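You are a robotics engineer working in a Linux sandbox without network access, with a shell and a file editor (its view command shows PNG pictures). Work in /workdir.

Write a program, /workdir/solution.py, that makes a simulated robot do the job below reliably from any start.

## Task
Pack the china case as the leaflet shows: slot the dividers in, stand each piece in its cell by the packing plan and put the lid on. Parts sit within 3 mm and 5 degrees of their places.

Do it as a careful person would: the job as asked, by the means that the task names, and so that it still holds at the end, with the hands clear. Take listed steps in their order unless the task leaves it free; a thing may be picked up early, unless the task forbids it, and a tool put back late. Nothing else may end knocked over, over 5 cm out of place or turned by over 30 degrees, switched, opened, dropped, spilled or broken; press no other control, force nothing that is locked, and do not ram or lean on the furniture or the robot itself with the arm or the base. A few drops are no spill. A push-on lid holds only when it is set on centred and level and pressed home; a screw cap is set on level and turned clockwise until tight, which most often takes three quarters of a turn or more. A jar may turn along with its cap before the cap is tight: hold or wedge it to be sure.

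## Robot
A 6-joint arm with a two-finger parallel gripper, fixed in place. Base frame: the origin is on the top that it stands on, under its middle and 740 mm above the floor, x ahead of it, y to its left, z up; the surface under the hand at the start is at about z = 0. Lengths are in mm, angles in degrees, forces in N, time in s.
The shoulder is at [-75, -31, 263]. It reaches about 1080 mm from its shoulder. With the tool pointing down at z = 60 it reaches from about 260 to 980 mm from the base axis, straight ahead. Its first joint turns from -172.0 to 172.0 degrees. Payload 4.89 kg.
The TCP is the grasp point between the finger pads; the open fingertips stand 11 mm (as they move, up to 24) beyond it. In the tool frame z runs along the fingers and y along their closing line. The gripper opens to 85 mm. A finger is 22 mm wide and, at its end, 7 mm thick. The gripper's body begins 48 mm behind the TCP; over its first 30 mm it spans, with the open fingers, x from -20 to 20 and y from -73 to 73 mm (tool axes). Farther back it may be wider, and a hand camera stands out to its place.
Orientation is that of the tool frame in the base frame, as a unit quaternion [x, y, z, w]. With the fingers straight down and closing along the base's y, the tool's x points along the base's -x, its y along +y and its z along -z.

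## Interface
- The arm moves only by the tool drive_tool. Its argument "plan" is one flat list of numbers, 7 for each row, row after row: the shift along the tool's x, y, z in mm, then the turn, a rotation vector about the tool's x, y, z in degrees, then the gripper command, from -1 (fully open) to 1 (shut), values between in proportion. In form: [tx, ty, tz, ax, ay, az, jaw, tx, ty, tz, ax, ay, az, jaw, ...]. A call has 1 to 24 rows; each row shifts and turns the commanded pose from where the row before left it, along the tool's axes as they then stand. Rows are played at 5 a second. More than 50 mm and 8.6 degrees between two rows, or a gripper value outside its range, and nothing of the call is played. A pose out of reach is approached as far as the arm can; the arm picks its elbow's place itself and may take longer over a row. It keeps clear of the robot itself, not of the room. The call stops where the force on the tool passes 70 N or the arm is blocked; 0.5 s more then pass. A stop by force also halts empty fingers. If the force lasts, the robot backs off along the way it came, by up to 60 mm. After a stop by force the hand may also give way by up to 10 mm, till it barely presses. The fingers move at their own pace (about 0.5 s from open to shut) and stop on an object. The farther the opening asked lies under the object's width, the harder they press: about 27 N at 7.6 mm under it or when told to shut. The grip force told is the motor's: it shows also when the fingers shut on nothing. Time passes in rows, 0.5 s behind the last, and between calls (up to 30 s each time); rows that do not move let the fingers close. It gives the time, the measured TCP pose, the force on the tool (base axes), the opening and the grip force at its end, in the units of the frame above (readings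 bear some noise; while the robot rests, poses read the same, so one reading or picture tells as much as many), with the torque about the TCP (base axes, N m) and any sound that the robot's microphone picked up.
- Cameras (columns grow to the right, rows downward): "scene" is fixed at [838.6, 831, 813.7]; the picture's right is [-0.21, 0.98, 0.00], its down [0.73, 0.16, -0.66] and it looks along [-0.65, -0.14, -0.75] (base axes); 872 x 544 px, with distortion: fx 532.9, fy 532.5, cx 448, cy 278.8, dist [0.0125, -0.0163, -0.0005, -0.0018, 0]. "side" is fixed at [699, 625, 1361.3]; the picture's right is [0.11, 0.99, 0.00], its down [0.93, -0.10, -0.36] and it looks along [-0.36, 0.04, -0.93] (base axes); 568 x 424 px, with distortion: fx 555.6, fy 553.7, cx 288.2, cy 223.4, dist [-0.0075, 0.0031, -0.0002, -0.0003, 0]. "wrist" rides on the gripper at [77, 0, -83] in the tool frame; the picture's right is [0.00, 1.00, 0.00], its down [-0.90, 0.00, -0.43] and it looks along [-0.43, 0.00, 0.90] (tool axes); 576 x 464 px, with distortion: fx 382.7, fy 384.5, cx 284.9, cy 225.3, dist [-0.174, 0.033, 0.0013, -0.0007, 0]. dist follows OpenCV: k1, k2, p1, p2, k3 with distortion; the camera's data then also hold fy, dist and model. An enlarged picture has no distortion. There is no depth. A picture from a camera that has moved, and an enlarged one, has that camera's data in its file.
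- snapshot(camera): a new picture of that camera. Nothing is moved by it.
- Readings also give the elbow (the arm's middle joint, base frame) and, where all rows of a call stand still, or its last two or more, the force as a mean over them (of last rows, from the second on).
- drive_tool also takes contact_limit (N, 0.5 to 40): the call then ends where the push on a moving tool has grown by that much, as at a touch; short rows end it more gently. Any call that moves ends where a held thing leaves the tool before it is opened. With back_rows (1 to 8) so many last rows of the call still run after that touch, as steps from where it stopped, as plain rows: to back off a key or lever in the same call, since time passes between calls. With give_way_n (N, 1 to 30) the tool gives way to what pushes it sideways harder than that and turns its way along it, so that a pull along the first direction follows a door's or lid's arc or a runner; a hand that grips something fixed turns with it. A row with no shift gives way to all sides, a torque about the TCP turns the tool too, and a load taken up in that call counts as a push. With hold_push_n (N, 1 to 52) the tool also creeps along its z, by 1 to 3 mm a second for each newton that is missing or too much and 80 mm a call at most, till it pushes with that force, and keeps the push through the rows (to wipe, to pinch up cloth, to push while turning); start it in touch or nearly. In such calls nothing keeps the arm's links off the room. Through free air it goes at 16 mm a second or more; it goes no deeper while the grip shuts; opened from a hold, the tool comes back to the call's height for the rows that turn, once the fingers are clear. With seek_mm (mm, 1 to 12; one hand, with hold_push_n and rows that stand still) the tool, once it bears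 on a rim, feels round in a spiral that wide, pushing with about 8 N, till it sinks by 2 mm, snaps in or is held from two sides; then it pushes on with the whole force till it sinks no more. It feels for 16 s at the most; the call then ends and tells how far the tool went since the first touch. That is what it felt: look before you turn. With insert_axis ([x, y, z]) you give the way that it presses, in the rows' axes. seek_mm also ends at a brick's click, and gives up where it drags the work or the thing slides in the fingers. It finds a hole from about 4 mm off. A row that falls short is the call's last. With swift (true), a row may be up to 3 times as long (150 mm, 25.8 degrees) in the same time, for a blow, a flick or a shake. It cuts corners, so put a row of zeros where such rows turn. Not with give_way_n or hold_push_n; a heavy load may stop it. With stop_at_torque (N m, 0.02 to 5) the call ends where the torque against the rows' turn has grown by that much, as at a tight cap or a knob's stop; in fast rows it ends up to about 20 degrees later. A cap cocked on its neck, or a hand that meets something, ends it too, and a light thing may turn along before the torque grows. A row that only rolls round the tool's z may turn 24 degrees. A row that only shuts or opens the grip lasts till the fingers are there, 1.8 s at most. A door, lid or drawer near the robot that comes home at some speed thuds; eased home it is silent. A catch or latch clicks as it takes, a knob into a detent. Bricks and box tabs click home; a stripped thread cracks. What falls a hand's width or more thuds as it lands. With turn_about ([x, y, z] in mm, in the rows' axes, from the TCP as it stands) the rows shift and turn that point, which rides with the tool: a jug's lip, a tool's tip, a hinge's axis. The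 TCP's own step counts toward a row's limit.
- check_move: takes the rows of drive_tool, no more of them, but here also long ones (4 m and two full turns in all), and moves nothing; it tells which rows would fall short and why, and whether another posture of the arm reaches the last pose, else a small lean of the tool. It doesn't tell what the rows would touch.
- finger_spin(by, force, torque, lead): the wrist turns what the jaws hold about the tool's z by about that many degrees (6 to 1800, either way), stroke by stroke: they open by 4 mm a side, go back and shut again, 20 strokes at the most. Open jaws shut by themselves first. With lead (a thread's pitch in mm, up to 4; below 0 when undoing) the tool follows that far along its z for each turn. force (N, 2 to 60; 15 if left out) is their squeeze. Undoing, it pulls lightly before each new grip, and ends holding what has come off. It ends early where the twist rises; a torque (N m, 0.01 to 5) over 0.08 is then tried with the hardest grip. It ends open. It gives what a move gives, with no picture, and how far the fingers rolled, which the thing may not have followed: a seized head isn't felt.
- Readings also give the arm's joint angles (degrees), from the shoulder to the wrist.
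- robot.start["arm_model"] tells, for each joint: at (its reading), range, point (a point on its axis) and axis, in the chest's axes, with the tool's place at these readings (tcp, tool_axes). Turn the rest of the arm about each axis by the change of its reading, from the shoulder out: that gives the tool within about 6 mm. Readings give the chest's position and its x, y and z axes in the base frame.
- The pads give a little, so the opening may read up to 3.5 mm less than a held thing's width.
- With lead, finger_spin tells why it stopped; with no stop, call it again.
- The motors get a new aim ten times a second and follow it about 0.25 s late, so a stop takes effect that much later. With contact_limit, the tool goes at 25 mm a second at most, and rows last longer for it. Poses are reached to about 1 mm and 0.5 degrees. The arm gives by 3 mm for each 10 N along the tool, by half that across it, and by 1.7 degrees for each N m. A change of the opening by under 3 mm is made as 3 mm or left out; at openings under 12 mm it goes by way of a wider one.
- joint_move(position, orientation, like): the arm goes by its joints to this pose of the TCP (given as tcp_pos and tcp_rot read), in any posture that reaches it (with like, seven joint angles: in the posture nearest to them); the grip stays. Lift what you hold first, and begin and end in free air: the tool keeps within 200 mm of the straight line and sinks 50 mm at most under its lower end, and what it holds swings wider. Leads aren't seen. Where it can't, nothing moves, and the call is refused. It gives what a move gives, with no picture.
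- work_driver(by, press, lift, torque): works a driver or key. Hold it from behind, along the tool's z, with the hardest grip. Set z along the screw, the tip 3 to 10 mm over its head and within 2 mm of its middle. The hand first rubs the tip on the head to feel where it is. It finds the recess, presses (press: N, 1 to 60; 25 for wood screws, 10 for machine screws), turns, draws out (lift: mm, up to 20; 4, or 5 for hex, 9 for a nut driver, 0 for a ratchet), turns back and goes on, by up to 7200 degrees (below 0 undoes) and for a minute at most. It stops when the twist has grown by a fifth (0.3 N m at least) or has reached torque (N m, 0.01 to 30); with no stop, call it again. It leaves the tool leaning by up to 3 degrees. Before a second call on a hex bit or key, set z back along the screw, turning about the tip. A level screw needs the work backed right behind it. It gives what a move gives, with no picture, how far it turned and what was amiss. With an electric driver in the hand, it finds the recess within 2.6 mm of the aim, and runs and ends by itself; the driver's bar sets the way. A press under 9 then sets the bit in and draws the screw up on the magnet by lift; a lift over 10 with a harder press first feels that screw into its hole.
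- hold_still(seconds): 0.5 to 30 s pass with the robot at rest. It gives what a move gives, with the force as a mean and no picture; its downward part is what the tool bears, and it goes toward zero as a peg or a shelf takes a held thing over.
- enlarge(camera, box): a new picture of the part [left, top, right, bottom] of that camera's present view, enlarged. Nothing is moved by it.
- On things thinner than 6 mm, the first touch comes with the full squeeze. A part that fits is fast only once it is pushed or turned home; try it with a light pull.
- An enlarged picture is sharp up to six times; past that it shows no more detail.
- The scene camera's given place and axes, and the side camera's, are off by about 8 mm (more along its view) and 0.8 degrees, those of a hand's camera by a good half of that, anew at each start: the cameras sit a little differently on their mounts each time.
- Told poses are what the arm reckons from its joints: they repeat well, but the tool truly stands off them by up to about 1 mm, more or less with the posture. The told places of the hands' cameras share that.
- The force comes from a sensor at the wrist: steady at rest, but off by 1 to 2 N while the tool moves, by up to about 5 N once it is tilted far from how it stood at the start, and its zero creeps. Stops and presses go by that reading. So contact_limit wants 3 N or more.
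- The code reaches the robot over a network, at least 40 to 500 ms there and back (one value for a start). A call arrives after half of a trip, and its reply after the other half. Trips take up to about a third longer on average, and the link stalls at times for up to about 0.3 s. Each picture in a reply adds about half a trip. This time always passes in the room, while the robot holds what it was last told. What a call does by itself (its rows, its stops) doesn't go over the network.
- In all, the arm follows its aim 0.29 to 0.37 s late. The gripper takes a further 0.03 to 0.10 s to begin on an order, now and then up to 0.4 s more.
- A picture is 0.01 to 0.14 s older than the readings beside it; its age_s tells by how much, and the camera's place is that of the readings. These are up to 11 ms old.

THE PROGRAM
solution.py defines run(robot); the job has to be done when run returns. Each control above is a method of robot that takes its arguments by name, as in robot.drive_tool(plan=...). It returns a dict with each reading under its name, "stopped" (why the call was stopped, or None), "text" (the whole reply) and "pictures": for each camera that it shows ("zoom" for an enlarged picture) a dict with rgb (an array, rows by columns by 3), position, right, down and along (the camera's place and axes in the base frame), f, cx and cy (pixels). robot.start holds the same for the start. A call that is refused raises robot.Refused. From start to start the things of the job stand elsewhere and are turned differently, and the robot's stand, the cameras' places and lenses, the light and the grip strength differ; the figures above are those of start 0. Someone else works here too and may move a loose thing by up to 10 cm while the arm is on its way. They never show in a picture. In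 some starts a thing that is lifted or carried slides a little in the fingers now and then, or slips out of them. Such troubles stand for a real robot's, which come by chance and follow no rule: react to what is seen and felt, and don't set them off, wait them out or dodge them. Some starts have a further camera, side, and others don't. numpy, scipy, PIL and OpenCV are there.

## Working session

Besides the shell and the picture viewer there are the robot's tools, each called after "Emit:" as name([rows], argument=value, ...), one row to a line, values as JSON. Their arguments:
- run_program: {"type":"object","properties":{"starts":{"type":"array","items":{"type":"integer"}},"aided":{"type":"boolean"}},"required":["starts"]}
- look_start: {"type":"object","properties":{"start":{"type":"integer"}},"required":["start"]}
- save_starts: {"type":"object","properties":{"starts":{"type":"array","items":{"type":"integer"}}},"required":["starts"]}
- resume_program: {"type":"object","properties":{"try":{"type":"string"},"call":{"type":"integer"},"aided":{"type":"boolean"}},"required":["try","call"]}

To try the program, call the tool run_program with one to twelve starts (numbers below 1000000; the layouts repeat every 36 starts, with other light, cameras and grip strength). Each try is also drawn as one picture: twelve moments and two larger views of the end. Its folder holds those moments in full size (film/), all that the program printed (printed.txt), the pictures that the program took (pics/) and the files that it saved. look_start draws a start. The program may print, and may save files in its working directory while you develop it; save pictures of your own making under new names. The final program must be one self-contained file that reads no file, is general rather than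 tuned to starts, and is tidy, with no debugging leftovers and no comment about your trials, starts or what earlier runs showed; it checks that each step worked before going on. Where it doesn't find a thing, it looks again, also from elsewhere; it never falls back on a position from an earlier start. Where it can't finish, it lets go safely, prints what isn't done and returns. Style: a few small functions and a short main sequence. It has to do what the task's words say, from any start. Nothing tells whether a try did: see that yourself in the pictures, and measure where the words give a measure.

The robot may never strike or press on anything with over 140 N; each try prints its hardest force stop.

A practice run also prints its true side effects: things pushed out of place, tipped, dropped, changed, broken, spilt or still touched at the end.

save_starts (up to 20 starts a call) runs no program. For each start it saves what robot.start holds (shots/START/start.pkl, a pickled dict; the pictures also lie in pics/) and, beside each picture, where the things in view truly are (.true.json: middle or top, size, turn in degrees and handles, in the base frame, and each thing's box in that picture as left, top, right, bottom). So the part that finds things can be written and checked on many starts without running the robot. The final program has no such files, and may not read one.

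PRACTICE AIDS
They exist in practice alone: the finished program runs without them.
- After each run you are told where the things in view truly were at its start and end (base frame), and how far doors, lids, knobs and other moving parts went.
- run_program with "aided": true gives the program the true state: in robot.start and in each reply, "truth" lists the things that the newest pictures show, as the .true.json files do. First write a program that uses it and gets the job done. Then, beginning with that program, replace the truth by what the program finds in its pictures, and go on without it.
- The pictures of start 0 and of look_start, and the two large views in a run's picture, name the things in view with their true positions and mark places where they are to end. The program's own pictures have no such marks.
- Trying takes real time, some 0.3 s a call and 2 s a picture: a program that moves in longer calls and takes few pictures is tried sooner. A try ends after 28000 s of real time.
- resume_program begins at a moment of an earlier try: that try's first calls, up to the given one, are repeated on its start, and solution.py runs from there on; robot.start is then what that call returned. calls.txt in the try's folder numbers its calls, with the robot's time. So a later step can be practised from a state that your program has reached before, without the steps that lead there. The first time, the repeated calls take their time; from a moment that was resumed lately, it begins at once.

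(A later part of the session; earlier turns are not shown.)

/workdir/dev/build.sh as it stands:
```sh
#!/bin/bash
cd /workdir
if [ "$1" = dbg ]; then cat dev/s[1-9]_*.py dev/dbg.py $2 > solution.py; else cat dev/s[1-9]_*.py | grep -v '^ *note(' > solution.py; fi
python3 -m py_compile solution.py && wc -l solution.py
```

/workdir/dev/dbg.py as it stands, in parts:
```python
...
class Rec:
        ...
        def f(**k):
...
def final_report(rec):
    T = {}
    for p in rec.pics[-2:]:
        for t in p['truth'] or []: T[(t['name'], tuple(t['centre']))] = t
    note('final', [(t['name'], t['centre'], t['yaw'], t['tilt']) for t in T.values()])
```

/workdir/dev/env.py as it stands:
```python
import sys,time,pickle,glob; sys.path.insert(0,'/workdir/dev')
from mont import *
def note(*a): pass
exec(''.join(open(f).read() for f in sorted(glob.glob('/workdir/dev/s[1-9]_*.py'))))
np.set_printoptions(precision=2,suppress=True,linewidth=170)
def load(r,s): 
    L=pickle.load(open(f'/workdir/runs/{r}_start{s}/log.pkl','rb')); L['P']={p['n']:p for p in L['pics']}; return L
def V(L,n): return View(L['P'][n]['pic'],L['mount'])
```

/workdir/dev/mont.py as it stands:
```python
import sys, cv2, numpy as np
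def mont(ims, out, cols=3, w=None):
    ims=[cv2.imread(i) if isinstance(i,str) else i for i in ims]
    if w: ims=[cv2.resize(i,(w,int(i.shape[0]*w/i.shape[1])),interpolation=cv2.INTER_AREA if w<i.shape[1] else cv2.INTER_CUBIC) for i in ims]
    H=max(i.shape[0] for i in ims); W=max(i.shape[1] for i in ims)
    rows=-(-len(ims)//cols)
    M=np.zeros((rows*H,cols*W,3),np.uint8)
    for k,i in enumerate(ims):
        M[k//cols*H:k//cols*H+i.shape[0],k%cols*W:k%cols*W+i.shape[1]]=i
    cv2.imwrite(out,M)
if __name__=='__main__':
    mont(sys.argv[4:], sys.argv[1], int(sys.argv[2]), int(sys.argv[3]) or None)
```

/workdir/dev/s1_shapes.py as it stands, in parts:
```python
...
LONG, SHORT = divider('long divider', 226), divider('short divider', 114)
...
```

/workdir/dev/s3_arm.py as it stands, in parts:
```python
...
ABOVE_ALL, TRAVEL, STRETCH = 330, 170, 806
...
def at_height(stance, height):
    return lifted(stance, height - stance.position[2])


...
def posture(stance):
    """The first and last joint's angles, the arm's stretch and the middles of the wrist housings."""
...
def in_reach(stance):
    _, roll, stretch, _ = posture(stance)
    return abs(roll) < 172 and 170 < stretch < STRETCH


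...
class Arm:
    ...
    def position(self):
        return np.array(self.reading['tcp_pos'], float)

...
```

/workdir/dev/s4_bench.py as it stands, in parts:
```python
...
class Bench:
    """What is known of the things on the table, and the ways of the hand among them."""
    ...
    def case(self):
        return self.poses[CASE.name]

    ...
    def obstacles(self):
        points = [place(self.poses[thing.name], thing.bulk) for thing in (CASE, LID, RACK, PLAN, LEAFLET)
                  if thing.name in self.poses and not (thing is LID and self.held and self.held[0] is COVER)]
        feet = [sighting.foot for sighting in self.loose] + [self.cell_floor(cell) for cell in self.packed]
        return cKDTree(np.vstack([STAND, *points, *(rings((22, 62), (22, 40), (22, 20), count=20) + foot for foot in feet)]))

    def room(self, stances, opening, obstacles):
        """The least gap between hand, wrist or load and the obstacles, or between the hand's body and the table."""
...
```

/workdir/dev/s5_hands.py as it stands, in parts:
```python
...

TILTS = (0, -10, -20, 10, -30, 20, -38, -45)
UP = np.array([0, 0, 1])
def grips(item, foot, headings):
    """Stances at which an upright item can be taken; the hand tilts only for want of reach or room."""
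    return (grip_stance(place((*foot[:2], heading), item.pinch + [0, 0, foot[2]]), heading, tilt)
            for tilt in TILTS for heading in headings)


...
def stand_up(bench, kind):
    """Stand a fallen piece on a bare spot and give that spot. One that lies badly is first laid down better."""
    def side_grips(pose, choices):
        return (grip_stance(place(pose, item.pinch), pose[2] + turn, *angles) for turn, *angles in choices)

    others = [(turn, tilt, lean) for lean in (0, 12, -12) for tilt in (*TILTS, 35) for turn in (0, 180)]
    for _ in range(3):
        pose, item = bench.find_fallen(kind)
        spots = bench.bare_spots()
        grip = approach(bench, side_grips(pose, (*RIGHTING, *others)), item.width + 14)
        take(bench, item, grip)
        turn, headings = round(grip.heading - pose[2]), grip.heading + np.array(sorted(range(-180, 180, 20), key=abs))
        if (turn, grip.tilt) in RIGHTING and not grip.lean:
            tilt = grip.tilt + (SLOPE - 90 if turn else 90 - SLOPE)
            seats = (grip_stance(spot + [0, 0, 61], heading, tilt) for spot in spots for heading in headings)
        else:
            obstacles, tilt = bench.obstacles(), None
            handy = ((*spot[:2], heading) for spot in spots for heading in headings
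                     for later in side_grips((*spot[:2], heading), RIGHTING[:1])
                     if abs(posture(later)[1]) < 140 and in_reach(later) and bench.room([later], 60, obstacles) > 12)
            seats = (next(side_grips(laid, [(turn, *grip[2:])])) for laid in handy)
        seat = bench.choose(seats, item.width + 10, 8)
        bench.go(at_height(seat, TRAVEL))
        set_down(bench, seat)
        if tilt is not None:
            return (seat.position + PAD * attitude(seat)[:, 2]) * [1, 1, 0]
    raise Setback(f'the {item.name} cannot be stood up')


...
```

Emit:
run_program(starts=[2,21,47,52,13,14,17,18], aided=true)

```text
start 2: the program ran to its end; ended at 706 s after 560 calls; force stops 0; side effects: none; picture: runs/024_start2/film.png
truly, at the start (base frame, mm): china case middle [503.0, -250.0, 25.0], turned -138.0 degrees; long divider middle [470.0, 36.0, 26.0], turned -64.0 degrees; short divider middle [375.0, 70.0, 26.0], turned -64.0 degrees; short divider middle [440.0, -61.0, 26.0], turned -64.0 degrees; short divider middle [439.0, 20.0, 26.0], turned -64.0 degrees; egg cup middle [656.0, -286.0, 31.0], turned 64.0 degrees; egg cup middle [652.0, -556.0, 31.0], turned 36.0 degrees; egg cup middle [554.0, -402.0, 31.0], turned 121.0 degrees; egg cup middle [837.0, -555.0, 31.0], turned 27.0 degrees; cordial cup middle [611.0, -507.0, 32.0], turned -47.0 degrees; cordial cup middle [896.0, -451.0, 32.0], turned -5.0 degrees; salt shaker middle [796.0, -443.0, 33.0], turned -133.0 degrees; pepper shaker middle [713.0, -217.0, 33.0], turned -24.0 degrees; china case lid middle [264.0, -170.0, 33.0], turned -38.0 degrees; divider rack middle [439.0, 20.0, 9.0], turned -64.0 degrees; leaflet middle [672.0, 110.0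, 133.0], turned -47.0 degrees
truly, at the end (base frame, mm): china case middle [503.0, -249.0, 25.0], turned -137.0 degrees; long divider middle [503.0, -250.0, 29.0], turned -137.0 degrees; short divider middle [544.0, -212.0, 29.0], turned -47.0 degrees; short divider middle [461.0, -288.0, 29.0], turned -47.0 degrees; short divider middle [503.0, -250.0, 29.0], turned -47.0 degrees; egg cup middle [584.0, -213.0, 39.0], turned 23.0 degrees; egg cup middle [460.0, -327.0, 39.0], turned -5.0 degrees; egg cup middle [503.0, -209.0, 39.0], turned 81.0 degrees; egg cup middle [501.0, -289.0, 39.0], turned 8.0 degrees; cordial cup middle [462.0, -247.0, 40.0], turned -88.0 degrees; cordial cup middle [545.0, -172.0, 40.0], turned -38.0 degrees; salt shaker middle [421.0, -285.0, 41.0], turned -174.0 degrees; pepper shaker middle [542.0, -250.0, 41.0], turned -64.0 degrees; china case lid middle [502.0, -249.0, 73.0], turned 43.0 degrees; divider rack middle [438.0, 20.0, 9.0], turned -63.0 degrees

start 21: the program ran to its end; ended at 681 s after 517 calls; force stops 0; side effects: none; picture: runs/024_start21/film.png
truly, at the start (base frame, mm): china case middle [514.0, -196.0, 25.0], turned -34.0 degrees; long divider middle [510.0, 113.0, 26.0], turned -53.0 degrees; short divider middle [410.0, 129.0, 26.0], turned -53.0 degrees; short divider middle [499.0, 13.0, 26.0], turned -53.0 degrees; short divider middle [482.0, 92.0, 26.0], turned -53.0 degrees; egg cup middle [501.0, -381.0, 31.0], turned 157.0 degrees; egg cup middle [849.0, -423.0, 31.0], turned 18.0 degrees; egg cup middle [813.0, -171.0, 31.0], turned 163.0 degrees; egg cup middle [741.0, -379.0, 31.0], turned -96.0 degrees; cordial cup middle [810.0, -330.0, 32.0], turned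 140.0 degrees; cordial cup middle [700.0, -275.0, 32.0], turned 56.0 degrees; salt shaker middle [761.0, -238.0, 33.0], turned -166.0 degrees; pepper shaker middle [743.0, -126.0, 33.0], turned -147.0 degrees; china case lid middle [264.0, -98.0, 33.0], turned 30.0 degrees; leaflet middle [652.0, 200.0, 133.0], turned -43.0 degrees; divider rack middle [482.0, 92.0, 9.0], turned -53.0 degrees
truly, at the end (base frame, mm): china case middle [517.0, -196.0, 25.0], turned -34.0 degrees; long divider middle [517.0, -197.0, 29.0], turned 146.0 degrees; short divider middle [471.0, -166.0, 29.0], turned -124.0 degrees; short divider middle [563.0, -228.0, 29.0], turned -124.0 degrees; short divider middle [516.0, -196.0, 29.0], turned -124.0 degrees; egg cup middle [601.0, -221.0, 39.0], turned 117.0 degrees; egg cup middle [463.0, -126.0, 39.0], turned -24.0 degrees; egg cup middle [555.0, -189.0, 39.0], turned 121.0 degrees; egg cup middle [478.0, -205.0, 39.0], turned -136.0 degrees; cordial cup middle [432.0, -172.0, 40.0], turned 100.0 degrees; cordial cup middle [525.0, -236.0, 40.0], turned 14.0 degrees; salt shaker middle [570.0, -268.0, 41.0], turned 153.0 degrees; pepper shaker middle [510.0, -157.0, 41.0], turned 173.0 degrees; china case lid middle [517.0, -196.0, 73.0], turned -34.0 degrees; divider rack middle [482.0, 92.0, 9.0], turned -52.0 degrees

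start 47: the program ran to its end; ended at 789 s after 540 calls; force stops 0; side effects: none; picture: runs/024_start47/film.png
truly, at the start (base frame, mm): china case middle [552.0, -96.0, 25.0], turned -134.0 degrees; long divider middle [443.0, 134.0, 26.0], turned -37.0 degrees; short divider middle [343.0, 122.0, 26.0], turned -37.0 degrees; short divider middle [459.0, 34.0, 26.0], turned -37.0 degrees; short divider middle [422.0, 106.0, 26.0], turned -37.0 degrees; egg cup middle [890.0, -260.0, 31.0], turned 50.0 degrees; egg cup middle [541.0, -427.0, 31.0], turned -126.0 degrees; egg cup middle [775.0, -478.0, 31.0], turned -10.0 degrees; egg cup middle [757.0, -115.0, 31.0], turned 130.0 degrees; cordial cup middle [695.0, -320.0, 32.0], turned 55.0 degrees; cordial cup middle [868.0, -394.0, 32.0], turned 97.0 degrees; salt shaker middle [605.0, -276.0, 33.0], turned -91.0 degrees; pepper shaker middle [789.0, -183.0, 33.0], turned 63.0 degrees; china case lid middle [280.0, -21.0, 33.0], turned -36.0 degrees
truly, at the end (base frame, mm): china case middle [554.0, -97.0, 25.0], turned -133.0 degrees; long divider middle [554.0, -97.0, 29.0], turned 47.0 degrees; short divider middle [592.0, -56.0, 29.0], turned -43.0 degrees; short divider middle [515.0, -138.0, 29.0], turned 136.0 degrees; short divider middle [554.0, -97.0, 29.0], turned 137.0 degrees; egg cup middle [516.0, -177.0, 39.0], turned 10.0 degrees; egg cup middle [633.0, -55.0, 39.0], turned -166.0 degrees; egg cup middle [556.0, -135.0, 39.0], turned -52.0 degrees; egg cup middle [554.0, -56.0, 39.0], turned 90.0 degrees; cordial cup middle [514.0, -98.0, 40.0], turned 16.0 degrees; cordial cup middle [592.0, -16.0, 40.0], turned 55.0 degrees; salt shaker middle [476.0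, -139.0, 41.0], turned -132.0 degrees; pepper shaker middle [594.0, -94.0, 41.0], turned 22.0 degrees; china case lid middle [554.0, -98.0, 73.0], turned 47.0 degrees; divider rack middle [422.0, 106.0, 9.0], turned -37.0 degrees; leaflet middle [643.0, 273.0, 133.0], turned -48.0 degrees

start 52: the program ran to its end; ended at 426 s after 359 calls; force stops 0; side effects: none; picture: runs/024_start52/film.png
truly, at the start (base frame, mm): china case middle [585.0, -261.0, 25.0], turned -179.0 degrees; long divider middle [854.0, -426.0, 26.0], turned 155.0 degrees; short divider middle [950.0, -393.0, 26.0], turned 155.0 degrees; short divider middle [817.0, -332.0, 26.0], turned 155.0 degrees; short divider middle [869.0, -394.0, 26.0], turned 155.0 degrees; egg cup middle [652.0, -142.0, 31.0], turned 159.0 degrees; egg cup middle [323.0, -311.0, 31.0], turned -99.0 degrees; egg cup middle [188.0, -274.0, 31.0], turned -117.0 degrees; egg cup middle [447.0, -454.0, 31.0], turned 136.0 degrees; cordial cup middle [478.0, -100.0, 32.0], turned -175.0 degrees; cordial cup middle [250.0, -17.0, 32.0], turned -59.0 degrees; salt shaker middle [251.0, -397.0, 33.0], turned 39.0 degrees; pepper shaker middle [137.0, -370.0, 33.0], turned 164.0 degrees; china case lid middle [901.0, -99.0, 33.0], turned 176.0 degrees
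truly, at the end (base frame, mm): china case middle [585.0, -259.0, 25.0], turned -179.0 degrees; long divider middle [585.0, -259.0, 29.0], turned -179.0 degrees; short divider middle [950.0, -394.0, 26.0], turned 155.0 degrees; short divider middle [642.0, -258.0, 29.0], turned 91.0 degrees; short divider middle [585.0, -260.0, 29.0], turned 91.0 degrees; egg cup middle [652.0, -142.0, 31.0], turned 159.0 degrees; egg cup middle [323.0, -311.0, 31.0], turned -99.0 degrees; egg cup middle [188.0, -274.0, 31.0], turned -117.0 degrees; egg cup middle [447.0, -454.0, 31.0], turned 136.0 degrees; cordial cup middle [478.0, -100.0, 32.0], turned -175.0 degrees; cordial cup middle [250.0, -17.0, 32.0], turned -59.0 degrees; salt shaker middle [251.0, -397.0, 33.0], turned 39.0 degrees; pepper shaker middle [137.0, -370.0, 33.0], turned 164.0 degrees; china case lid middle [901.0, -99.0, 33.0], turned 176.0 degrees; divider rack middle [869.0, -395.0, 9.0], turned 155.0 degrees; leaflet middle [750.0, -608.0, 133.0], turned -180.0 degrees
Stopped, as the hand cannot get there. Not done: short divider, yellow egg cup, yellow egg cup, blue egg cup, blue egg cup, pepper shaker, salt shaker, cordial cup, cordial cup, lid.

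start 13: the program ran to its end; ended at 722 s after 582 calls; force stops 0; side effects: none; picture: runs/024_start13/film.png
truly, at the start (base frame, mm): china case middle [581.0, -175.0, 25.0], turned -112.0 degrees; long divider middle [483.0, 164.0, 26.0], turned -36.0 degrees; short divider middle [383.0, 150.0, 26.0], turned -36.0 degrees; short divider middle [502.0, 64.0, 26.0], turned -36.0 degrees; short divider middle [463.0, 135.0, 26.0], turned -36.0 degrees; egg cup middle [866.0, -131.0, 31.0], turned 147.0 degrees; egg cup middle [955.0, -337.0, 31.0], turned 139.0 degrees; egg cup middle [863.0, -568.0, 31.0], turned -161.0 degrees; egg cup middle [747.0, -256.0, 31.0], turned -20.0 degrees; cordial cup middle [710.0, -596.0, 32.0], turned -56.0 degrees; cordial cup middle [881.0, -306.0, 32.0], turned -28.0 degrees; salt shaker middle [752.0, -383.0, 33.0], turned -141.0 degrees; pepper shaker middle [836.0, -216.0, 33.0], turned 79.0 degrees; china case lid middle [331.0, -47.0, 33.0], turned -56.0 degrees
truly, at the end (base frame, mm): china case middle [582.0, -175.0, 25.0], turned -112.0 degrees; long divider middle [582.0, -176.0, 29.0], turned -112.0 degrees; short divider middle [603.0, -123.0, 29.0], turned 158.0 degrees; short divider middle [561.0, -228.0, 29.0], turned 158.0 degrees; short divider middle [582.0, -175.0, 29.0], turned 158.0 degrees; egg cup middle [576.0, -264.0, 39.0], turned 113.0 degrees; egg cup middle [638.0, -108.0, 39.0], turned 137.0 degrees; egg cup middle [565.0, -139.0, 39.0], turned 161.0 degrees; egg cup middle [596.0, -211.0, 39.0], turned -60.0 degrees; cordial cup middle [545.0, -192.0, 40.0], turned -98.0 degrees; cordial cup middle [587.0, -87.0, 40.0], turned 12.0 degrees; salt shaker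 middle [525.0, -241.0, 41.0], turned -92.0 degrees; pepper shaker middle [618.0, -161.0, 41.0], turned 46.0 degrees; china case lid middle [581.0, -175.0, 73.0], turned -112.0 degrees; leaflet middle [718.0, 181.0, 133.0], turned -49.0 degrees

start 14: the program ran to its end; ended at 735 s after 607 calls; force stops 0; side effects: none; picture: runs/024_start14/film.png
truly, at the start (base frame, mm): china case middle [604.0, -180.0, 25.0], turned -46.0 degrees; long divider middle [497.0, 162.0, 26.0], turned -22.0 degrees; short divider middle [403.0, 125.0, 26.0], turned -22.0 degrees; short divider middle [539.0, 70.0, 26.0], turned -22.0 degrees; short divider middle [484.0, 130.0, 26.0], turned -22.0 degrees; egg cup middle [789.0, -269.0, 31.0], turned -61.0 degrees; egg cup middle [560.0, -396.0, 31.0], turned 44.0 degrees; egg cup middle [677.0, -499.0, 31.0], turned -31.0 degrees; egg cup middle [706.0, -321.0, 31.0], turned -88.0 degrees; cordial cup middle [759.0, -169.0, 32.0], turned -127.0 degrees; cordial cup middle [893.0, -163.0, 32.0], turned 66.0 degrees; salt shaker middle [748.0, -44.0, 33.0], turned 14.0 degrees; pepper shaker middle [502.0, -247.0, 33.0], turned 152.0 degrees; china case lid middle [306.0, -146.0, 33.0], turned -61.0 degrees; divider rack middle [484.0, 130.0, 9.0], turned -22.0 degrees; leaflet middle [751.0, 176.0, 133.0], turned -44.0 degrees
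truly, at the end (base frame, mm): china case middle [604.0, -181.0, 25.0], turned -46.0 degrees; long divider middle [604.0, -181.0, 29.0], turned 134.0 degrees; short divider middle [565.0, -141.0, 29.0], turned 44.0 degrees; short divider middle [643.0, -222.0, 29.0], turned 44.0 degrees; short divider middle [604.0, -181.0, 29.0], turned 44.0 degrees; egg cup middle [565.0, -101.0, 39.0], turned -102.0 degrees; egg cup middle [682.0, -222.0, 39.0], turned 3.0 degrees; egg cup middle [564.0, -181.0, 39.0], turned -73.0 degrees; egg cup middle [643.0, -183.0, 39.0], turned -133.0 degrees; cordial cup middle [526.0, -141.0, 40.0], turned -169.0 degrees; cordial cup middle [604.0, -221.0, 40.0], turned 26.0 degrees; salt shaker middle [642.0, -260.0, 41.0], turned -16.0 degrees; pepper shaker middle [604.0, -141.0, 41.0], turned 114.0 degrees; china case lid middle [604.0, -182.0, 73.0], turned -46.0 degrees

start 17: the program ran to its end; ended at 740 s after 639 calls; force stops 0; side effects: none; picture: runs/024_start17/film.png
truly, at the start (base frame, mm): china case middle [639.0, -198.0, 25.0], turned -50.0 degrees; long divider middle [456.0, 91.0, 26.0], turned -36.0 degrees; short divider middle [356.0, 78.0, 26.0], turned -36.0 degrees; short divider middle [474.0, -8.0, 26.0], turned -36.0 degrees; short divider middle [435.0, 63.0, 26.0], turned -36.0 degrees; egg cup middle [753.0, -134.0, 31.0], turned 116.0 degrees; egg cup middle [657.0, -498.0, 31.0], turned 2.0 degrees; egg cup middle [782.0, -338.0, 31.0], turned -164.0 degrees; egg cup middle [913.0, -248.0, 31.0], turned 123.0 degrees; cordial cup middle [804.0, -475.0, 32.0], turned -28.0 degrees; cordial cup middle [705.0, -571.0, 32.0], turned 138.0 degrees; salt shaker middle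 [973.0, -398.0, 33.0], turned -39.0 degrees; pepper shaker middle [486.0, -244.0, 33.0], turned 4.0 degrees; china case lid middle [308.0, -70.0, 33.0], turned 129.0 degrees
truly, at the end (base frame, mm): china case middle [639.0, -198.0, 25.0], turned -50.0 degrees; long divider middle [640.0, -197.0, 29.0], turned 130.0 degrees; short divider middle [603.0, -155.0, 29.0], turned 40.0 degrees; short divider middle [675.0, -240.0, 29.0], turned 40.0 degrees; short divider middle [640.0, -197.0, 29.0], turned 40.0 degrees; egg cup middle [715.0, -243.0, 39.0], turned 71.0 degrees; egg cup middle [607.0, -114.0, 39.0], turned -40.0 degrees; egg cup middle [678.0, -201.0, 39.0], turned 155.0 degrees; egg cup middle [600.0, -194.0, 39.0], turned 82.0 degrees; cordial cup middle [564.0, -151.0, 40.0], turned -71.0 degrees; cordial cup middle [635.0, -236.0, 40.0], turned 99.0 degrees; salt shaker middle [672.0, -279.0, 41.0], turned -102.0 degrees; pepper shaker middle [642.0, -158.0, 41.0], turned -37.0 degrees; china case lid middle [639.0, -197.0, 73.0], turned 130.0 degrees; leaflet middle [695.0, 146.0, 133.0], turned -46.0 degrees

start 18: the program ran to its end; ended at 850 s after 613 calls; force stops 0; side effects: none; picture: runs/024_start18/film.png
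truly, at the start (base frame, mm): china case middle [629.0, -244.0, 25.0], turned -69.0 degrees; long divider middle [531.0, 112.0, 26.0], turned -45.0 degrees; short divider middle [430.0, 114.0, 26.0], turned -45.0 degrees; short divider middle [532.0, 10.0, 26.0], turned -45.0 degrees; short divider middle [506.0, 87.0, 26.0], turned -45.0 degrees; egg cup middle [895.0, -433.0, 31.0], turned 25.0 degrees; egg cup middle [518.0, -425.0, 31.0], turned -28.0 degrees; egg cup middle [803.0, -582.0, 31.0], turned 20.0 degrees; egg cup middle [897.0, -339.0, 31.0], turned -50.0 degrees; cordial cup middle [996.0, -361.0, 32.0], turned 155.0 degrees; cordial cup middle [745.0, -433.0, 32.0], turned -35.0 degrees; salt shaker middle [849.0, -222.0, 33.0], turned -39.0 degrees; pepper shaker middle [808.0, -328.0, 33.0], turned 93.0 degrees; china case lid middle [307.0, -142.0, 33.0], turned -19.0 degrees; divider rack middle [506.0, 87.0, 9.0], turned -45.0 degrees; leaflet middle [716.0, 133.0, 133.0], turned -47.0 degrees
truly, at the end (base frame, mm): china case middle [630.0, -243.0, 25.0], turned -69.0 degrees; long divider middle [629.0, -243.0, 29.0], turned -69.0 degrees; short divider middle [610.0, -191.0, 29.0], turned 21.0 degrees; short divider middle [649.0, -296.0, 29.0], turned 21.0 degrees; short divider middle [629.0, -243.0, 29.0], turned 21.0 degrees; egg cup middle [626.0, -154.0, 39.0], turned -30.0 degrees; egg cup middle [686.0, -311.0, 39.0], turned -68.0 degrees; egg cup middle [666.0, -261.0, 39.0], turned -35.0 degrees; egg cup middle [594.0, -228.0, 39.0], turned -56.0 degrees; cordial cup middle [613.0, -279.0, 40.0], turned 93.0 degrees; cordial cup middle [574.0, -174.0, 40.0], turned -76.0 degrees; salt shaker middle [634.0, -331.0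, 41.0], turned -78.0 degrees; pepper shaker middle [646.0, -207.0, 41.0], turned 52.0 degrees; china case lid middle [631.0, -243.0, 73.0], turned -69.0 degrees
```

```bash
cd /workdir; python3 dev/sum.py 024 14 | cut -c1-150; grep -n "SETBACK" runs/024_start52/log.txt | head -3; n=$(grep -n "SETBACK" runs/024_start52/log.txt | head -1 | cut -d: -f1); sed -n "$((n-10)),$((n+3))p" runs/024_start52/log.txt | cut -c1-150; grep approach runs/024_start52/log.txt
```

```text
== 024_start2
  @49 # SETBACK the case did not stay in its place
  @179 # wiggled 1 11.5
  SHIFT@473 cordial cup [ -5.   -0.4 -36.4   1. ]->[ -4.6  -0.8 -31.4   2. ]
  @530 # WARN tight [7.]
  @530 # drawn [40. 69.  0.]
  SHIFT@538 china case lid [ -2.7   0.3 -35.1   0. ]->[ -2.9   0.4 -41.9   0. ]
  # slid lid [-0.6 -0.  -7.2  0.3] 0.72 -10   china case lid [ -2.7   0.3 -42.5] yaw 0 tilt 0
== 024_start13
  @131 # wiggled 1 -0.5
  # sits [ 0.1 -1.7] dark 0.86 0.92
  # sits [0.9 1.4] white 0.89 0.96
  SHIFT@456 cordial cup [ -0.3   0.8 -37.2   0. ]->[ -0.5  -1.2 -37.3   1. ]
  # sits [-1.6  1.1] red 0.85 0.88
  # sits [-1.5  1.4] red 0.88 0.92
  # sits [ 0.  -1.8] dark 0.67 0.88
  # sits [0.8 1.6] white 0.89 0.97
== 024_start14
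  @132 # wiggled 1 -0.9
  SHIFT@165 short divider [-19.2  -1.  -22.7   0. ]->[-19.1  -0.3 -23.5   2. ]
  @175 # wiggled 1 3.0
  # sits [-1.  -1.2] yellow 0.9 0.99
  SHIFT@279 egg cup [  0.2  -0.2 -38.8   0. ]->[ -0.1   0.5 -34.4   0. ]
  # slid yellow egg cup [-0.2 -0.   3.7  0. ] 0.84 0   egg cup [ -0.1   0.5 -34.4] yaw -72 tilt 1
  SLIP 395 t498 r6  [747.3 -43.9 146.6] h39.9 F [0.2, 0.2, -0.7] T [-0.04, 0.
  @395 # SETBACK the salt shaker slipped out of the fingers
  SHIFT@472 salt shaker [ 31.8  -0.8 -14.5  97. ]->[-12.7  -0.8 -33.    7. ]
  SHIFT@473 salt shaker [-12.7  -0.8 -33.    7. ]->[-12.    0.1 -34.    5. ]
  # sits [-1.2 -1.5] yellow 0.93 0.93
  SHIFT@583 china case lid [ -2.    0.7 -34.8   0. ]->[ -2.1   0.6 -39.    1. ]
  # slid lid [-0.6 -0.  -4.   0.2] 0.75 -10   china case lid [ -2.3  -0.1 -39.1] yaw 0 tilt 0
== 024_start17
  @90 # wiggled 1 0.4
  @133 # wiggled 1 0.1
  @176 # wiggled 1 -0.1
  SHIFT@314 egg cup [  0.3   0.4 -38.2   0. ]->[ -0.    0.1 -34.7   0. ]
  # sits [-0.2  1.5] blue 0.84 0.93
  SLIP 400 t471 r12  [ 823.5 -292.1  168. ] h108.1 F [0.4, 0.7, -0.9] T [-0.1
  @400 # SETBACK the arm was stopped on its way, or lost its load
  @465 # WARN tight [2.]
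  SHIFT@503 salt shaker [-33.9  -0.3 -10.4  97. ]->[  8.6  -1.  -34.5  11. ]
  # sits [-0.8  1.3] red 0.93 0.94
  # sits [-0.2  1.5] blue 0.83 0.93
== 024_start18
  @93 # wiggled 1 0.8
  @137 # wiggled 1 0.1
  SHIFT@173 short divider [-18.2   0.1 -22.1   0. ]->[-18.7   0.1 -24.5   3. ]
  @182 # wiggled 1 7.3
  SHIFT@217 short divider [-18.6  -0.1 -22.1   0. ]->[-18.8  -0.5 -24.1   4. ]
  @226 # wiggled 1 5.5
  # sits [-1.1  2.4] blue 0.8 0.95
  @417 # SETBACK the salt shaker is no longer there
  @533 # drawn [10.  0.  0.]
  SHIFT@543 china case lid [ -2.6  -0.4 -34.4   1. ]->[ -2.3   0.2 -38.5   0. ]
  @549 # wiggled 1 3.9
  @551 # wiggled 1.6 3.9
  @553 # wiggled 2.4 3.7
  @553 # SETBACK the lid does not go on
== 024_start21
  @92 # wiggled 1 30.5
  @94 # wiggled 1.6 1.7
  @136 # wiggled 1 0.1
  @178 # wiggled 1 0.2
  @219 # wiggled 1 -0.6
  @478 # WARN tight [3.]
  @487 # WARN tight [7.]
  @487 # drawn [40. 69.  0.]
== 024_start47
  @91 # wiggled 1 -0.0
  @135 # wiggled 1 0.4
  @223 # wiggled 1 0.8
  # sits [1.4 0.7] yellow 0.93 0.89
  # sits [0.8 1.6] blue 0.81 0.88
  # sits [1.3 0.8] yellow 0.94 0.79
  @511 # drawn [40.  0.  0.]
== 024_start52
  SHIFT@134 short divider [-18.7   0.6 -22.1   0. ]->[-18.7   0.6 -25.9   3. ]
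  SHIFT@169 short divider [-18.8   0.2 -22.1   3. ]->[-19.2  -0.3 -22.4   7. ]
  SHIFT@179 short divider [-20.4  -0.1 -22.5   8. ]->[-19.8   0.1 -23.4  10. ]
  @179 # wiggled 1 30.4
  @181 # wiggled 1.6 27.6
  @183 # wiggled 2.4 27.2
  @183 # SETBACK the short divider does not go into its slots
  SHIFT@187 short divider [-19.9  -0.3 -22.9  11. ]->[-19.5  -0.3 -23.7  13. ]
  SHIFT@193 short divider [-20.4   0.4 -23.3  13. ]->[-19.8   0.2 -21.5   8. ]
  SHIFT@194 short divider [-19.8   0.2 -21.5   8. ]->[-19.6   0.4 -20.2   5. ]
  @194 # wiggled 1 4.2
  SHIFT@195 short divider [-19.6   0.4 -20.2   5. ]->[-20.1   0.7 -18.4   1. ]
  @196 # wiggled 1.6 -2.7
  @259 # WARN tight []
161:# SETBACK the short divider does not go into its slots
233:# SETBACK the hand cannot get there
247:# SETBACK the hand cannot get there
178 t219 r24 hold_pu=3.5 insert_=[0.004251126548535361, -0.0013903684476386238, 0.9999899973492974] [ 585.6 -241.6   81.5] h90.9 F [-1.6, -3.6, 3.1] T
179 t220 r17 contact=3 [ 584.8 -241.2   81.4] h90.9 F [-0.1, -1.7, 0.1] T [-0.11, -0.09, -0.03] o 3.9 stopped in row 2: the force on the tool changed 
# wiggled 1 30.4
180 t226 r24 hold_pu=3.5 insert_=[-0.007033629980323416, -0.00429488908199243, 0.9999660404119098] [ 585.6 -241.    78.5] h90.5 F [0.1, -2.2, 2.4] T [
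181 t227 r15 contact=3 [ 585.4 -240.9   78.6] h90.5 F [0.4, -2.5, 0.9] T [-0.12, -0.14, -0.05] o 3.9 stopped in row 2: the force on the tool changed b
# wiggled 1.6 27.6
182 t232 r24 hold_pu=3.5 insert_=[0.0056455468798450766, 0.002852781662175435, 0.9999799945184977] [ 585.2 -240.8   78.4] h90.6 F [0.1, -3.3, 2.6] T [
183 t233 r15 contact=3 [ 585.1 -240.9   78.2] h90.7 F [-0.2, -0.6, 0.7] T [-0.07, -0.08, 0.01] o 3.9 stopped in row 3: the force on the tool changed b
# wiggled 2.4 27.2
# seated 27.2
# SETBACK the short divider does not go into its slots
184 t234 r1  [ 584.9 -240.9   78.2] h90.6 F [0.5, -2.7, 0.3] T [-0.06, -0.16, 0.02] o 3.9  | short divider [-20.1   0.1 -23.2] yaw 0 tilt 11
185 t237 r10  [ 585.5 -240.1  169.9] h90.6 F [-0.8, 0.2, -0.2] T [-0.04, -0.11, -0.01] o 3.9  | short divider [-19.9  -0.3 -22.9] yaw 0 tilt 11
187 t243 r24  [ 746.6 -327.4  169.7] h-86.3 F [-0.9, 0.2, 0.0] T [-0.05, -0.1, 0.01] o 3.9  | short divider [-19.5  -0.3 -23.7] yaw 0 tilt 13
# approach [ 821. -411.   48.] [335.   0.   0.]
# approach [ 800. -324.   48.] [155.   0.   0.]
# approach [ 852. -387.   48.] [155.   0.   0.]
# approach [ 853. -387.   48.] [155.   0.   0.]
```

```bash
cd /workdir; grep -h "not home" runs/*/log.txt | sort | uniq -c; sed -n 222,236p runs/024_start52/log.txt | cut -c1-150; python3 - <<'EOF'
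exec(open('/workdir/dev/env.py').read())
L=load('024',52); print(L['poses'])
class R: start=pickle.load(open('/workdir/shots/52/start.pkl','rb'))
b=Bench(R); b.poses=L['poses']; ob=b.obstacles()
for s in grips(SHORT,[950,-394,0],(155,335)):
    print(s.position.round(),s[1:],np.round(posture(s)[:3]),round(posture(at_height(s,TRAVEL))[2]),round(b.room([s],20,ob),1))
EOF
```

```text
# pressed -0.4
249 t347 r1  [ 586.5 -274.5  166.7] h-88.8 F [-0.5, 0.0, -0.1] T [-0.02, -0.08, -0.01] o 85.1  
252 t348 r1  [ 586.4 -274.6  169.7] h-88.8 F [-0.5, -0.3, -0.6] T [0.03, -0.07, 0.0] o 85.1  
253 t349 r2  [ 585.5 -259.   219.9] h-88.9 F [-0.7, -0.2, 0.0] T [0.01, -0.09, 0.0] o 85.1  
254 pic wrist 
# pin case [1.93 1.93 1.93] [ 585.9 -259.4  181.1]
255 t350 r1  [ 585.7 -259.1  220.3] h-88.9 F [-0.6, -0.1, -0.1] T [-0.01, -0.08, 0.0] o 85.1  
258 t353 r9  [ 863.  -346.1  218.9] h-84.9 F [-1.0, 0.2, 0.3] T [-0.04, -0.14, 0.0] o 85.1  
259 pic wrist 
# pin rack [2.12 2.12 2.12] [ 867.3 -396.1  155.4]
# WARN tight []
# SETBACK the hand cannot get there
260 t354 r1  [ 862.7 -346.3  219.7] h-84.9 F [-1.0, -0.2, 0.0] T [0.0, -0.14, -0.01] o 85.1  
261 t355 r1  [ 862.7 -346.3  219.7] h-84.9 F [-1.0, -0.1, 0.0] T [-0.01, -0.14, -0.01] o 85.1  
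264 t357 r3  [ 858.4 -297.   279.7] h-85.1 F [-0.8, -0.1, 0.0] T [0.01, -0.13, 0.01] o 85.1  
{'plan': array([ 267.57, -559.39,  175.  ]), 'leaflet': array([ 747.57, -541.39,  180.  ]), 'lid': array([901.7 , -99.01,  -4.09]), 'rack': array([ 867.6 , -396.17,  155.33]), 'case': array([ 585.57, -259.33,  181.12])}
[ 933. -386.   48.] (155, 0, 0) [-32. 173. 845.] 858 9.0
[ 967. -402.   48.] (335, 0, 0) [-32.  -7. 884.] 896 9.1
[ 931. -385.   48.] (155, -10, 0) [-32. 173. 802.] 812 8.1
[ 969. -403.   48.] (335, -10, 0) [-31.  -6. 930.] 943 8.0
[ 929. -384.   47.] (155, -20, 0) [-33. 173. 763.] 770 7.4
[ 971. -404.   47.] (335, -20, 0) [-31.  -6. 978.] 991 7.2
[ 935. -387.   48.] (155, 10, 0) [-32. 173. 892.] 906 8.4
[ 965. -401.   48.] (335, 10, 0) [-32.  -7. 840.] 850 8.1
[ 927. -383.   46.] (155, -30, 0) [-33. 173. 732.] 733 6.9
[ 973. -405.   46.] (335, -30, 0) [ -31.   -5. 1025.] 1038 6.6
[ 936. -388.   47.] (155, 20, 0) [-31. 174. 940.] 953 7.4
[ 964. -400.   47.] (335, 20, 0) [-32.  -7. 802.] 808 7.2
[ 926. -383.   45.] (155, -38, 0) [-33. 173. 713.] 708 6.8
[ 974. -405.   45.] (335, -38, 0) [ -31.   -5. 1062.] 1074 6.4
[ 925. -382.   44.] (155, -45, 0) [-34. 174. 702.] 692 6.4
[ 975. -406.   44.] (335, -45, 0) [ -31.   -4. 1094.] 1103 6.3
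```

```bash
cd /workdir; cat runs/024_start14/printed.txt | head -3 | cut -c1-200; tail -2 runs/024_start14/calls.txt | cut -c1-200;  tail -1 runs/024_start14/log.txt | cut -c1-600; cat dev/t_plan.py | head -40
```

```text
606 735.1 s drive_tool
607 735.2 s enlarge
# final [('china case', [604.0, -181.0, 25.0], -46.0, 0), ('long divider', [604.0, -181.0, 29.0], 134.0, 0), ('short divider', [565.0, -141.0, 29.0], 44.0, 0), ('short divider', [643.0, -222.0, 29.0], 44.0, 0), ('short divider', [604.0, -181.0, 29.0], 44.0, 0), ('egg cup', [565.0, -101.0, 39.0], -102.0, 0), ('egg cup', [682.0, -222.0, 39.0], 3.0, 0), ('egg cup', [564.0, -181.0, 39.0], -73.0, 0), ('egg cup', [643.0, -183.0, 39.0], -133.0, 0), ('cordial cup', [526.0, -141.0, 40.0], -169.0, 0), ('cordial cup', [604.0, -221.0, 40.0], 26.0, 0), ('salt shaker', [642.0, -260.0, 41.0], -16.0, 0), ('pe
import sys,time,pickle,glob; sys.path.insert(0,'dev')
exec(open('dev/s1_shapes.py').read()+open('dev/s2_vision.py').read())
W=[]
def note(t,*a): W.append(a[0])
D=pickle.load(open('dev/scenes.pkl','rb')); from collections import Counter
C=Counter(); ang=[]
for s,(pic,m,tr) in D.items():
    v=View(pic,np.zeros(6)); o,A=v.frame(); mid=o-A[:,2]*o[2]/A[2,2]
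    sc,p=search(v,PLAN,mid,620,range(0,360,5)); p2=refine([v],PLAN,p)[0]
    for n,q in (('raw',p),('ref',p2)):
        r=read_plan(v,q); key=None if r is None else ' '.join(k[0] for k,c in sorted(r,key=lambda r:r[1][::-1]))
        C[n,key]+=1
        if r is None: print(s,n,round(sc,2),np.round(p2-p))
    a0=np.degrees(np.arctan2(mid[1],mid[0]-60)); ang+=[wrap(np.degrees(np.arctan2(t['centre'][1],t['centre'][0]-60))-a0) for t in tr if t['name']!='leaflet']
print(np.percentile(W,[50,90,100]),C,np.percentile(ang,[0,1,50,99,100]))
for f in sorted(glob.glob('runs/008*/log.pkl')):
    L=pickle.load(open(f,'rb')); T=[t for p in L['pics'] for t in p['truth']]; rack=[t for t in T if 'rack' in t['name']][0]; rack=np.array([*rack['centre'][:2],rack['yaw']])
    DV={tuple(t['centre'][:2]) for t in T if 'divider' in t['name'] and 'rack' not in t['name']}
    for p in L['pics'][:8]:
        v=View(p['pic'],L['mount'])
        if not v.inside(v.pixels(place(rack,RACK.parts[0]))).all(): continue
        sc,r=search(v,RACK,rack,100,range(0,180,4)); r,_,met=refine([v],RACK,r); out=[]
        for th,q in spot_dividers(v,r):
            q2,_,m=refine([v],th,q,(2,1.5,1)); out.append('%s %.0f/%.1f m%.2f'%(th.name[0],min(apart(q,c) for c in DV),min(apart(q2,c) for c in DV),m[0]))
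        print(f[5:16],'%.2f'%sc,np.round(met,2),'%.1f'%apart(r,rack),out)
```

```bash
cd /workdir; cat > dev/ver.py <<'EOF'
import sys,glob,re,numpy as np
for d in sorted(glob.glob('/workdir/runs/%s_*'%sys.argv[1]),key=lambda d:int(d.split('start')[-1])):
    try: T=open(d+'/log.txt').read().split('\n')
    except Exception: print(d,'no log'); continue
    ev=[]; n=''
    for l in T:
        if l[:1].isdigit(): n=l.split()[0]
        if l.startswith('# SETBACK'): ev.append(n+':'+l[14:60].replace(' slipped out of the fingers',' SLIP'))
        if re.match(r'Traceback|\S*Error',l): ev.append(l[:80])
    F=[l for l in T if l.startswith('# final')]; out=''
    try:
        F=eval(F[0][8:]); case=[f for f in F if f[0]=='china case'][0]; a=np.radians(case[2]); R=np.array([[np.cos(a),np.sin(a)],[-np.sin(a),np.cos(a)]])
        loc=lambda f:R@(np.array(f[1][:2])-case[1][:2]); cells=np.array([(x,y) for x in(-84,-28,28,84) for y in(-28,28)])
        pe=[np.linalg.norm(cells-loc(f),axis=1).min() for f in F if 'cup' in f[0] or 'shaker' in f[0]]
        de=[min(np.hypot(*(loc(f)-[x,0])) for x in(-56,0,56))+abs(f[1][2]-29) for f in F if f[0].endswith('divider')]
        lid=[f for f in F if 'lid' in f[0]][0]
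        out='n%d+%d piece %.1f div %.1f lid %.1f z%.0f tilt %d'%(len(pe),len(de),max(pe),max(de),np.hypot(*loc(lid)),lid[1][2],max(f[3] for f in F if f[0]!='leaflet' and 'plan' not in f[0]))
    except Exception as e: out='?? %r'%e
    print(d.split('start')[-1],out,'|','; '.join(ev[:int(sys.argv[2]) if len(sys.argv)>2 else 6]))
EOF
python3 dev/ver.py 024; python3 dev/ver.py 023 3
```

```text
2 n8+4 piece 1.7 div 1.3 lid 28.3 z128 tilt 1 | 49:case did not stay in its place
13 n8+4 piece 1.6 div 1.1 lid 28.2 z135 tilt 0 | 
14 n8+4 piece 1.4 div 0.7 lid 27.7 z132 tilt 0 | 395:salt shaker SLIP
17 n8+5 piece 1.7 div 1.4 lid 30.0 z136 tilt 0 | 400:arm was stopped on its way, or lost its load
18 n8+4 piece 1.9 div 1.3 lid 26.0 z128 tilt 0 | 417:salt shaker is no longer there; 553:lid does not go on
21 n8+4 piece 2.1 div 1.4 lid 47.1 z134 tilt 1 | 
47 n8+4 piece 2.0 div 0.8 lid 33.5 z134 tilt 0 | 
52 n8+4 piece 373.5 div 340.6 lid 354.2 z33 tilt 0 | 183:short divider does not go into its slots; 259:hand cannot get there; 275:hand cannot get there; 291:hand cannot get there; 307:hand cannot get there; 323:hand cannot get there
9 n8+4 piece 1.9 div 1.6 lid 23.1 z134 tilt 13 | 394:salt shaker SLIP; 569:cordial cup is no longer there
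10 n8+4 piece 1.7 div 1.0 lid 1.0 z135 tilt 1 | 
11 n11+5 piece 7.7 div 0.7 lid 25.5 z135 tilt 14 | 
48 n8+4 piece 1.9 div 1.1 lid 16.6 z134 tilt 1 | 270:yellow egg cup is no longer there
49 n8+4 piece 2.1 div 1.4 lid 2.2 z134 tilt 0 | 393:pepper shaker is no longer there
50 n8+5 piece 1.6 div 1.4 lid 3.2 z135 tilt 0 | 209:short divider SLIP; 236:thing is in the way at the short divider; 456:pepper shaker is no longer there
52 n8+5 piece 372.1 div 341.0 lid 356.0 z33 tilt 9 | 97:long divider does not go into its slots; 153:long divider does not go into its slots; 209:long divider does not go into its slots
58 n8+4 piece 1.5 div 0.7 lid 18.4 z135 tilt 0 | 176:short divider does not go into its slots; 230:short divider does not go into its slots; 285:short divider does not go into its slots
```

```bash
cd /workdir; cat > dev/sub.py <<'EOF'
def sub(p,a,b):
    p='/workdir/dev/'+p; s=open(p).read(); assert s.count(a)==1,(p,a,s.count(a)); open(p,'w').write(s.replace(a,b))
EOF
python3 - <<'EOF'
exec(open('/workdir/dev/sub.py').read())
sub('s5_hands.py','TILTS = (0, -10, -20, 10, -30, 20, -38, -45)','TILTS = (0, -10, -20, 10, -30, 20, -38, 30, -45)')
sub('s5_hands.py','for tilt in (*TILTS, 35) for turn','for tilt in (*TILTS, 38) for turn')
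sub('s3_arm.py','abs(roll) < 172 and','abs(roll) < 176 and')
sub('dbg.py','rec.pics[-2:]','rec.pics[-1:]')
EOF
dev/build.sh dbg
```

```text
1348 solution.py
```

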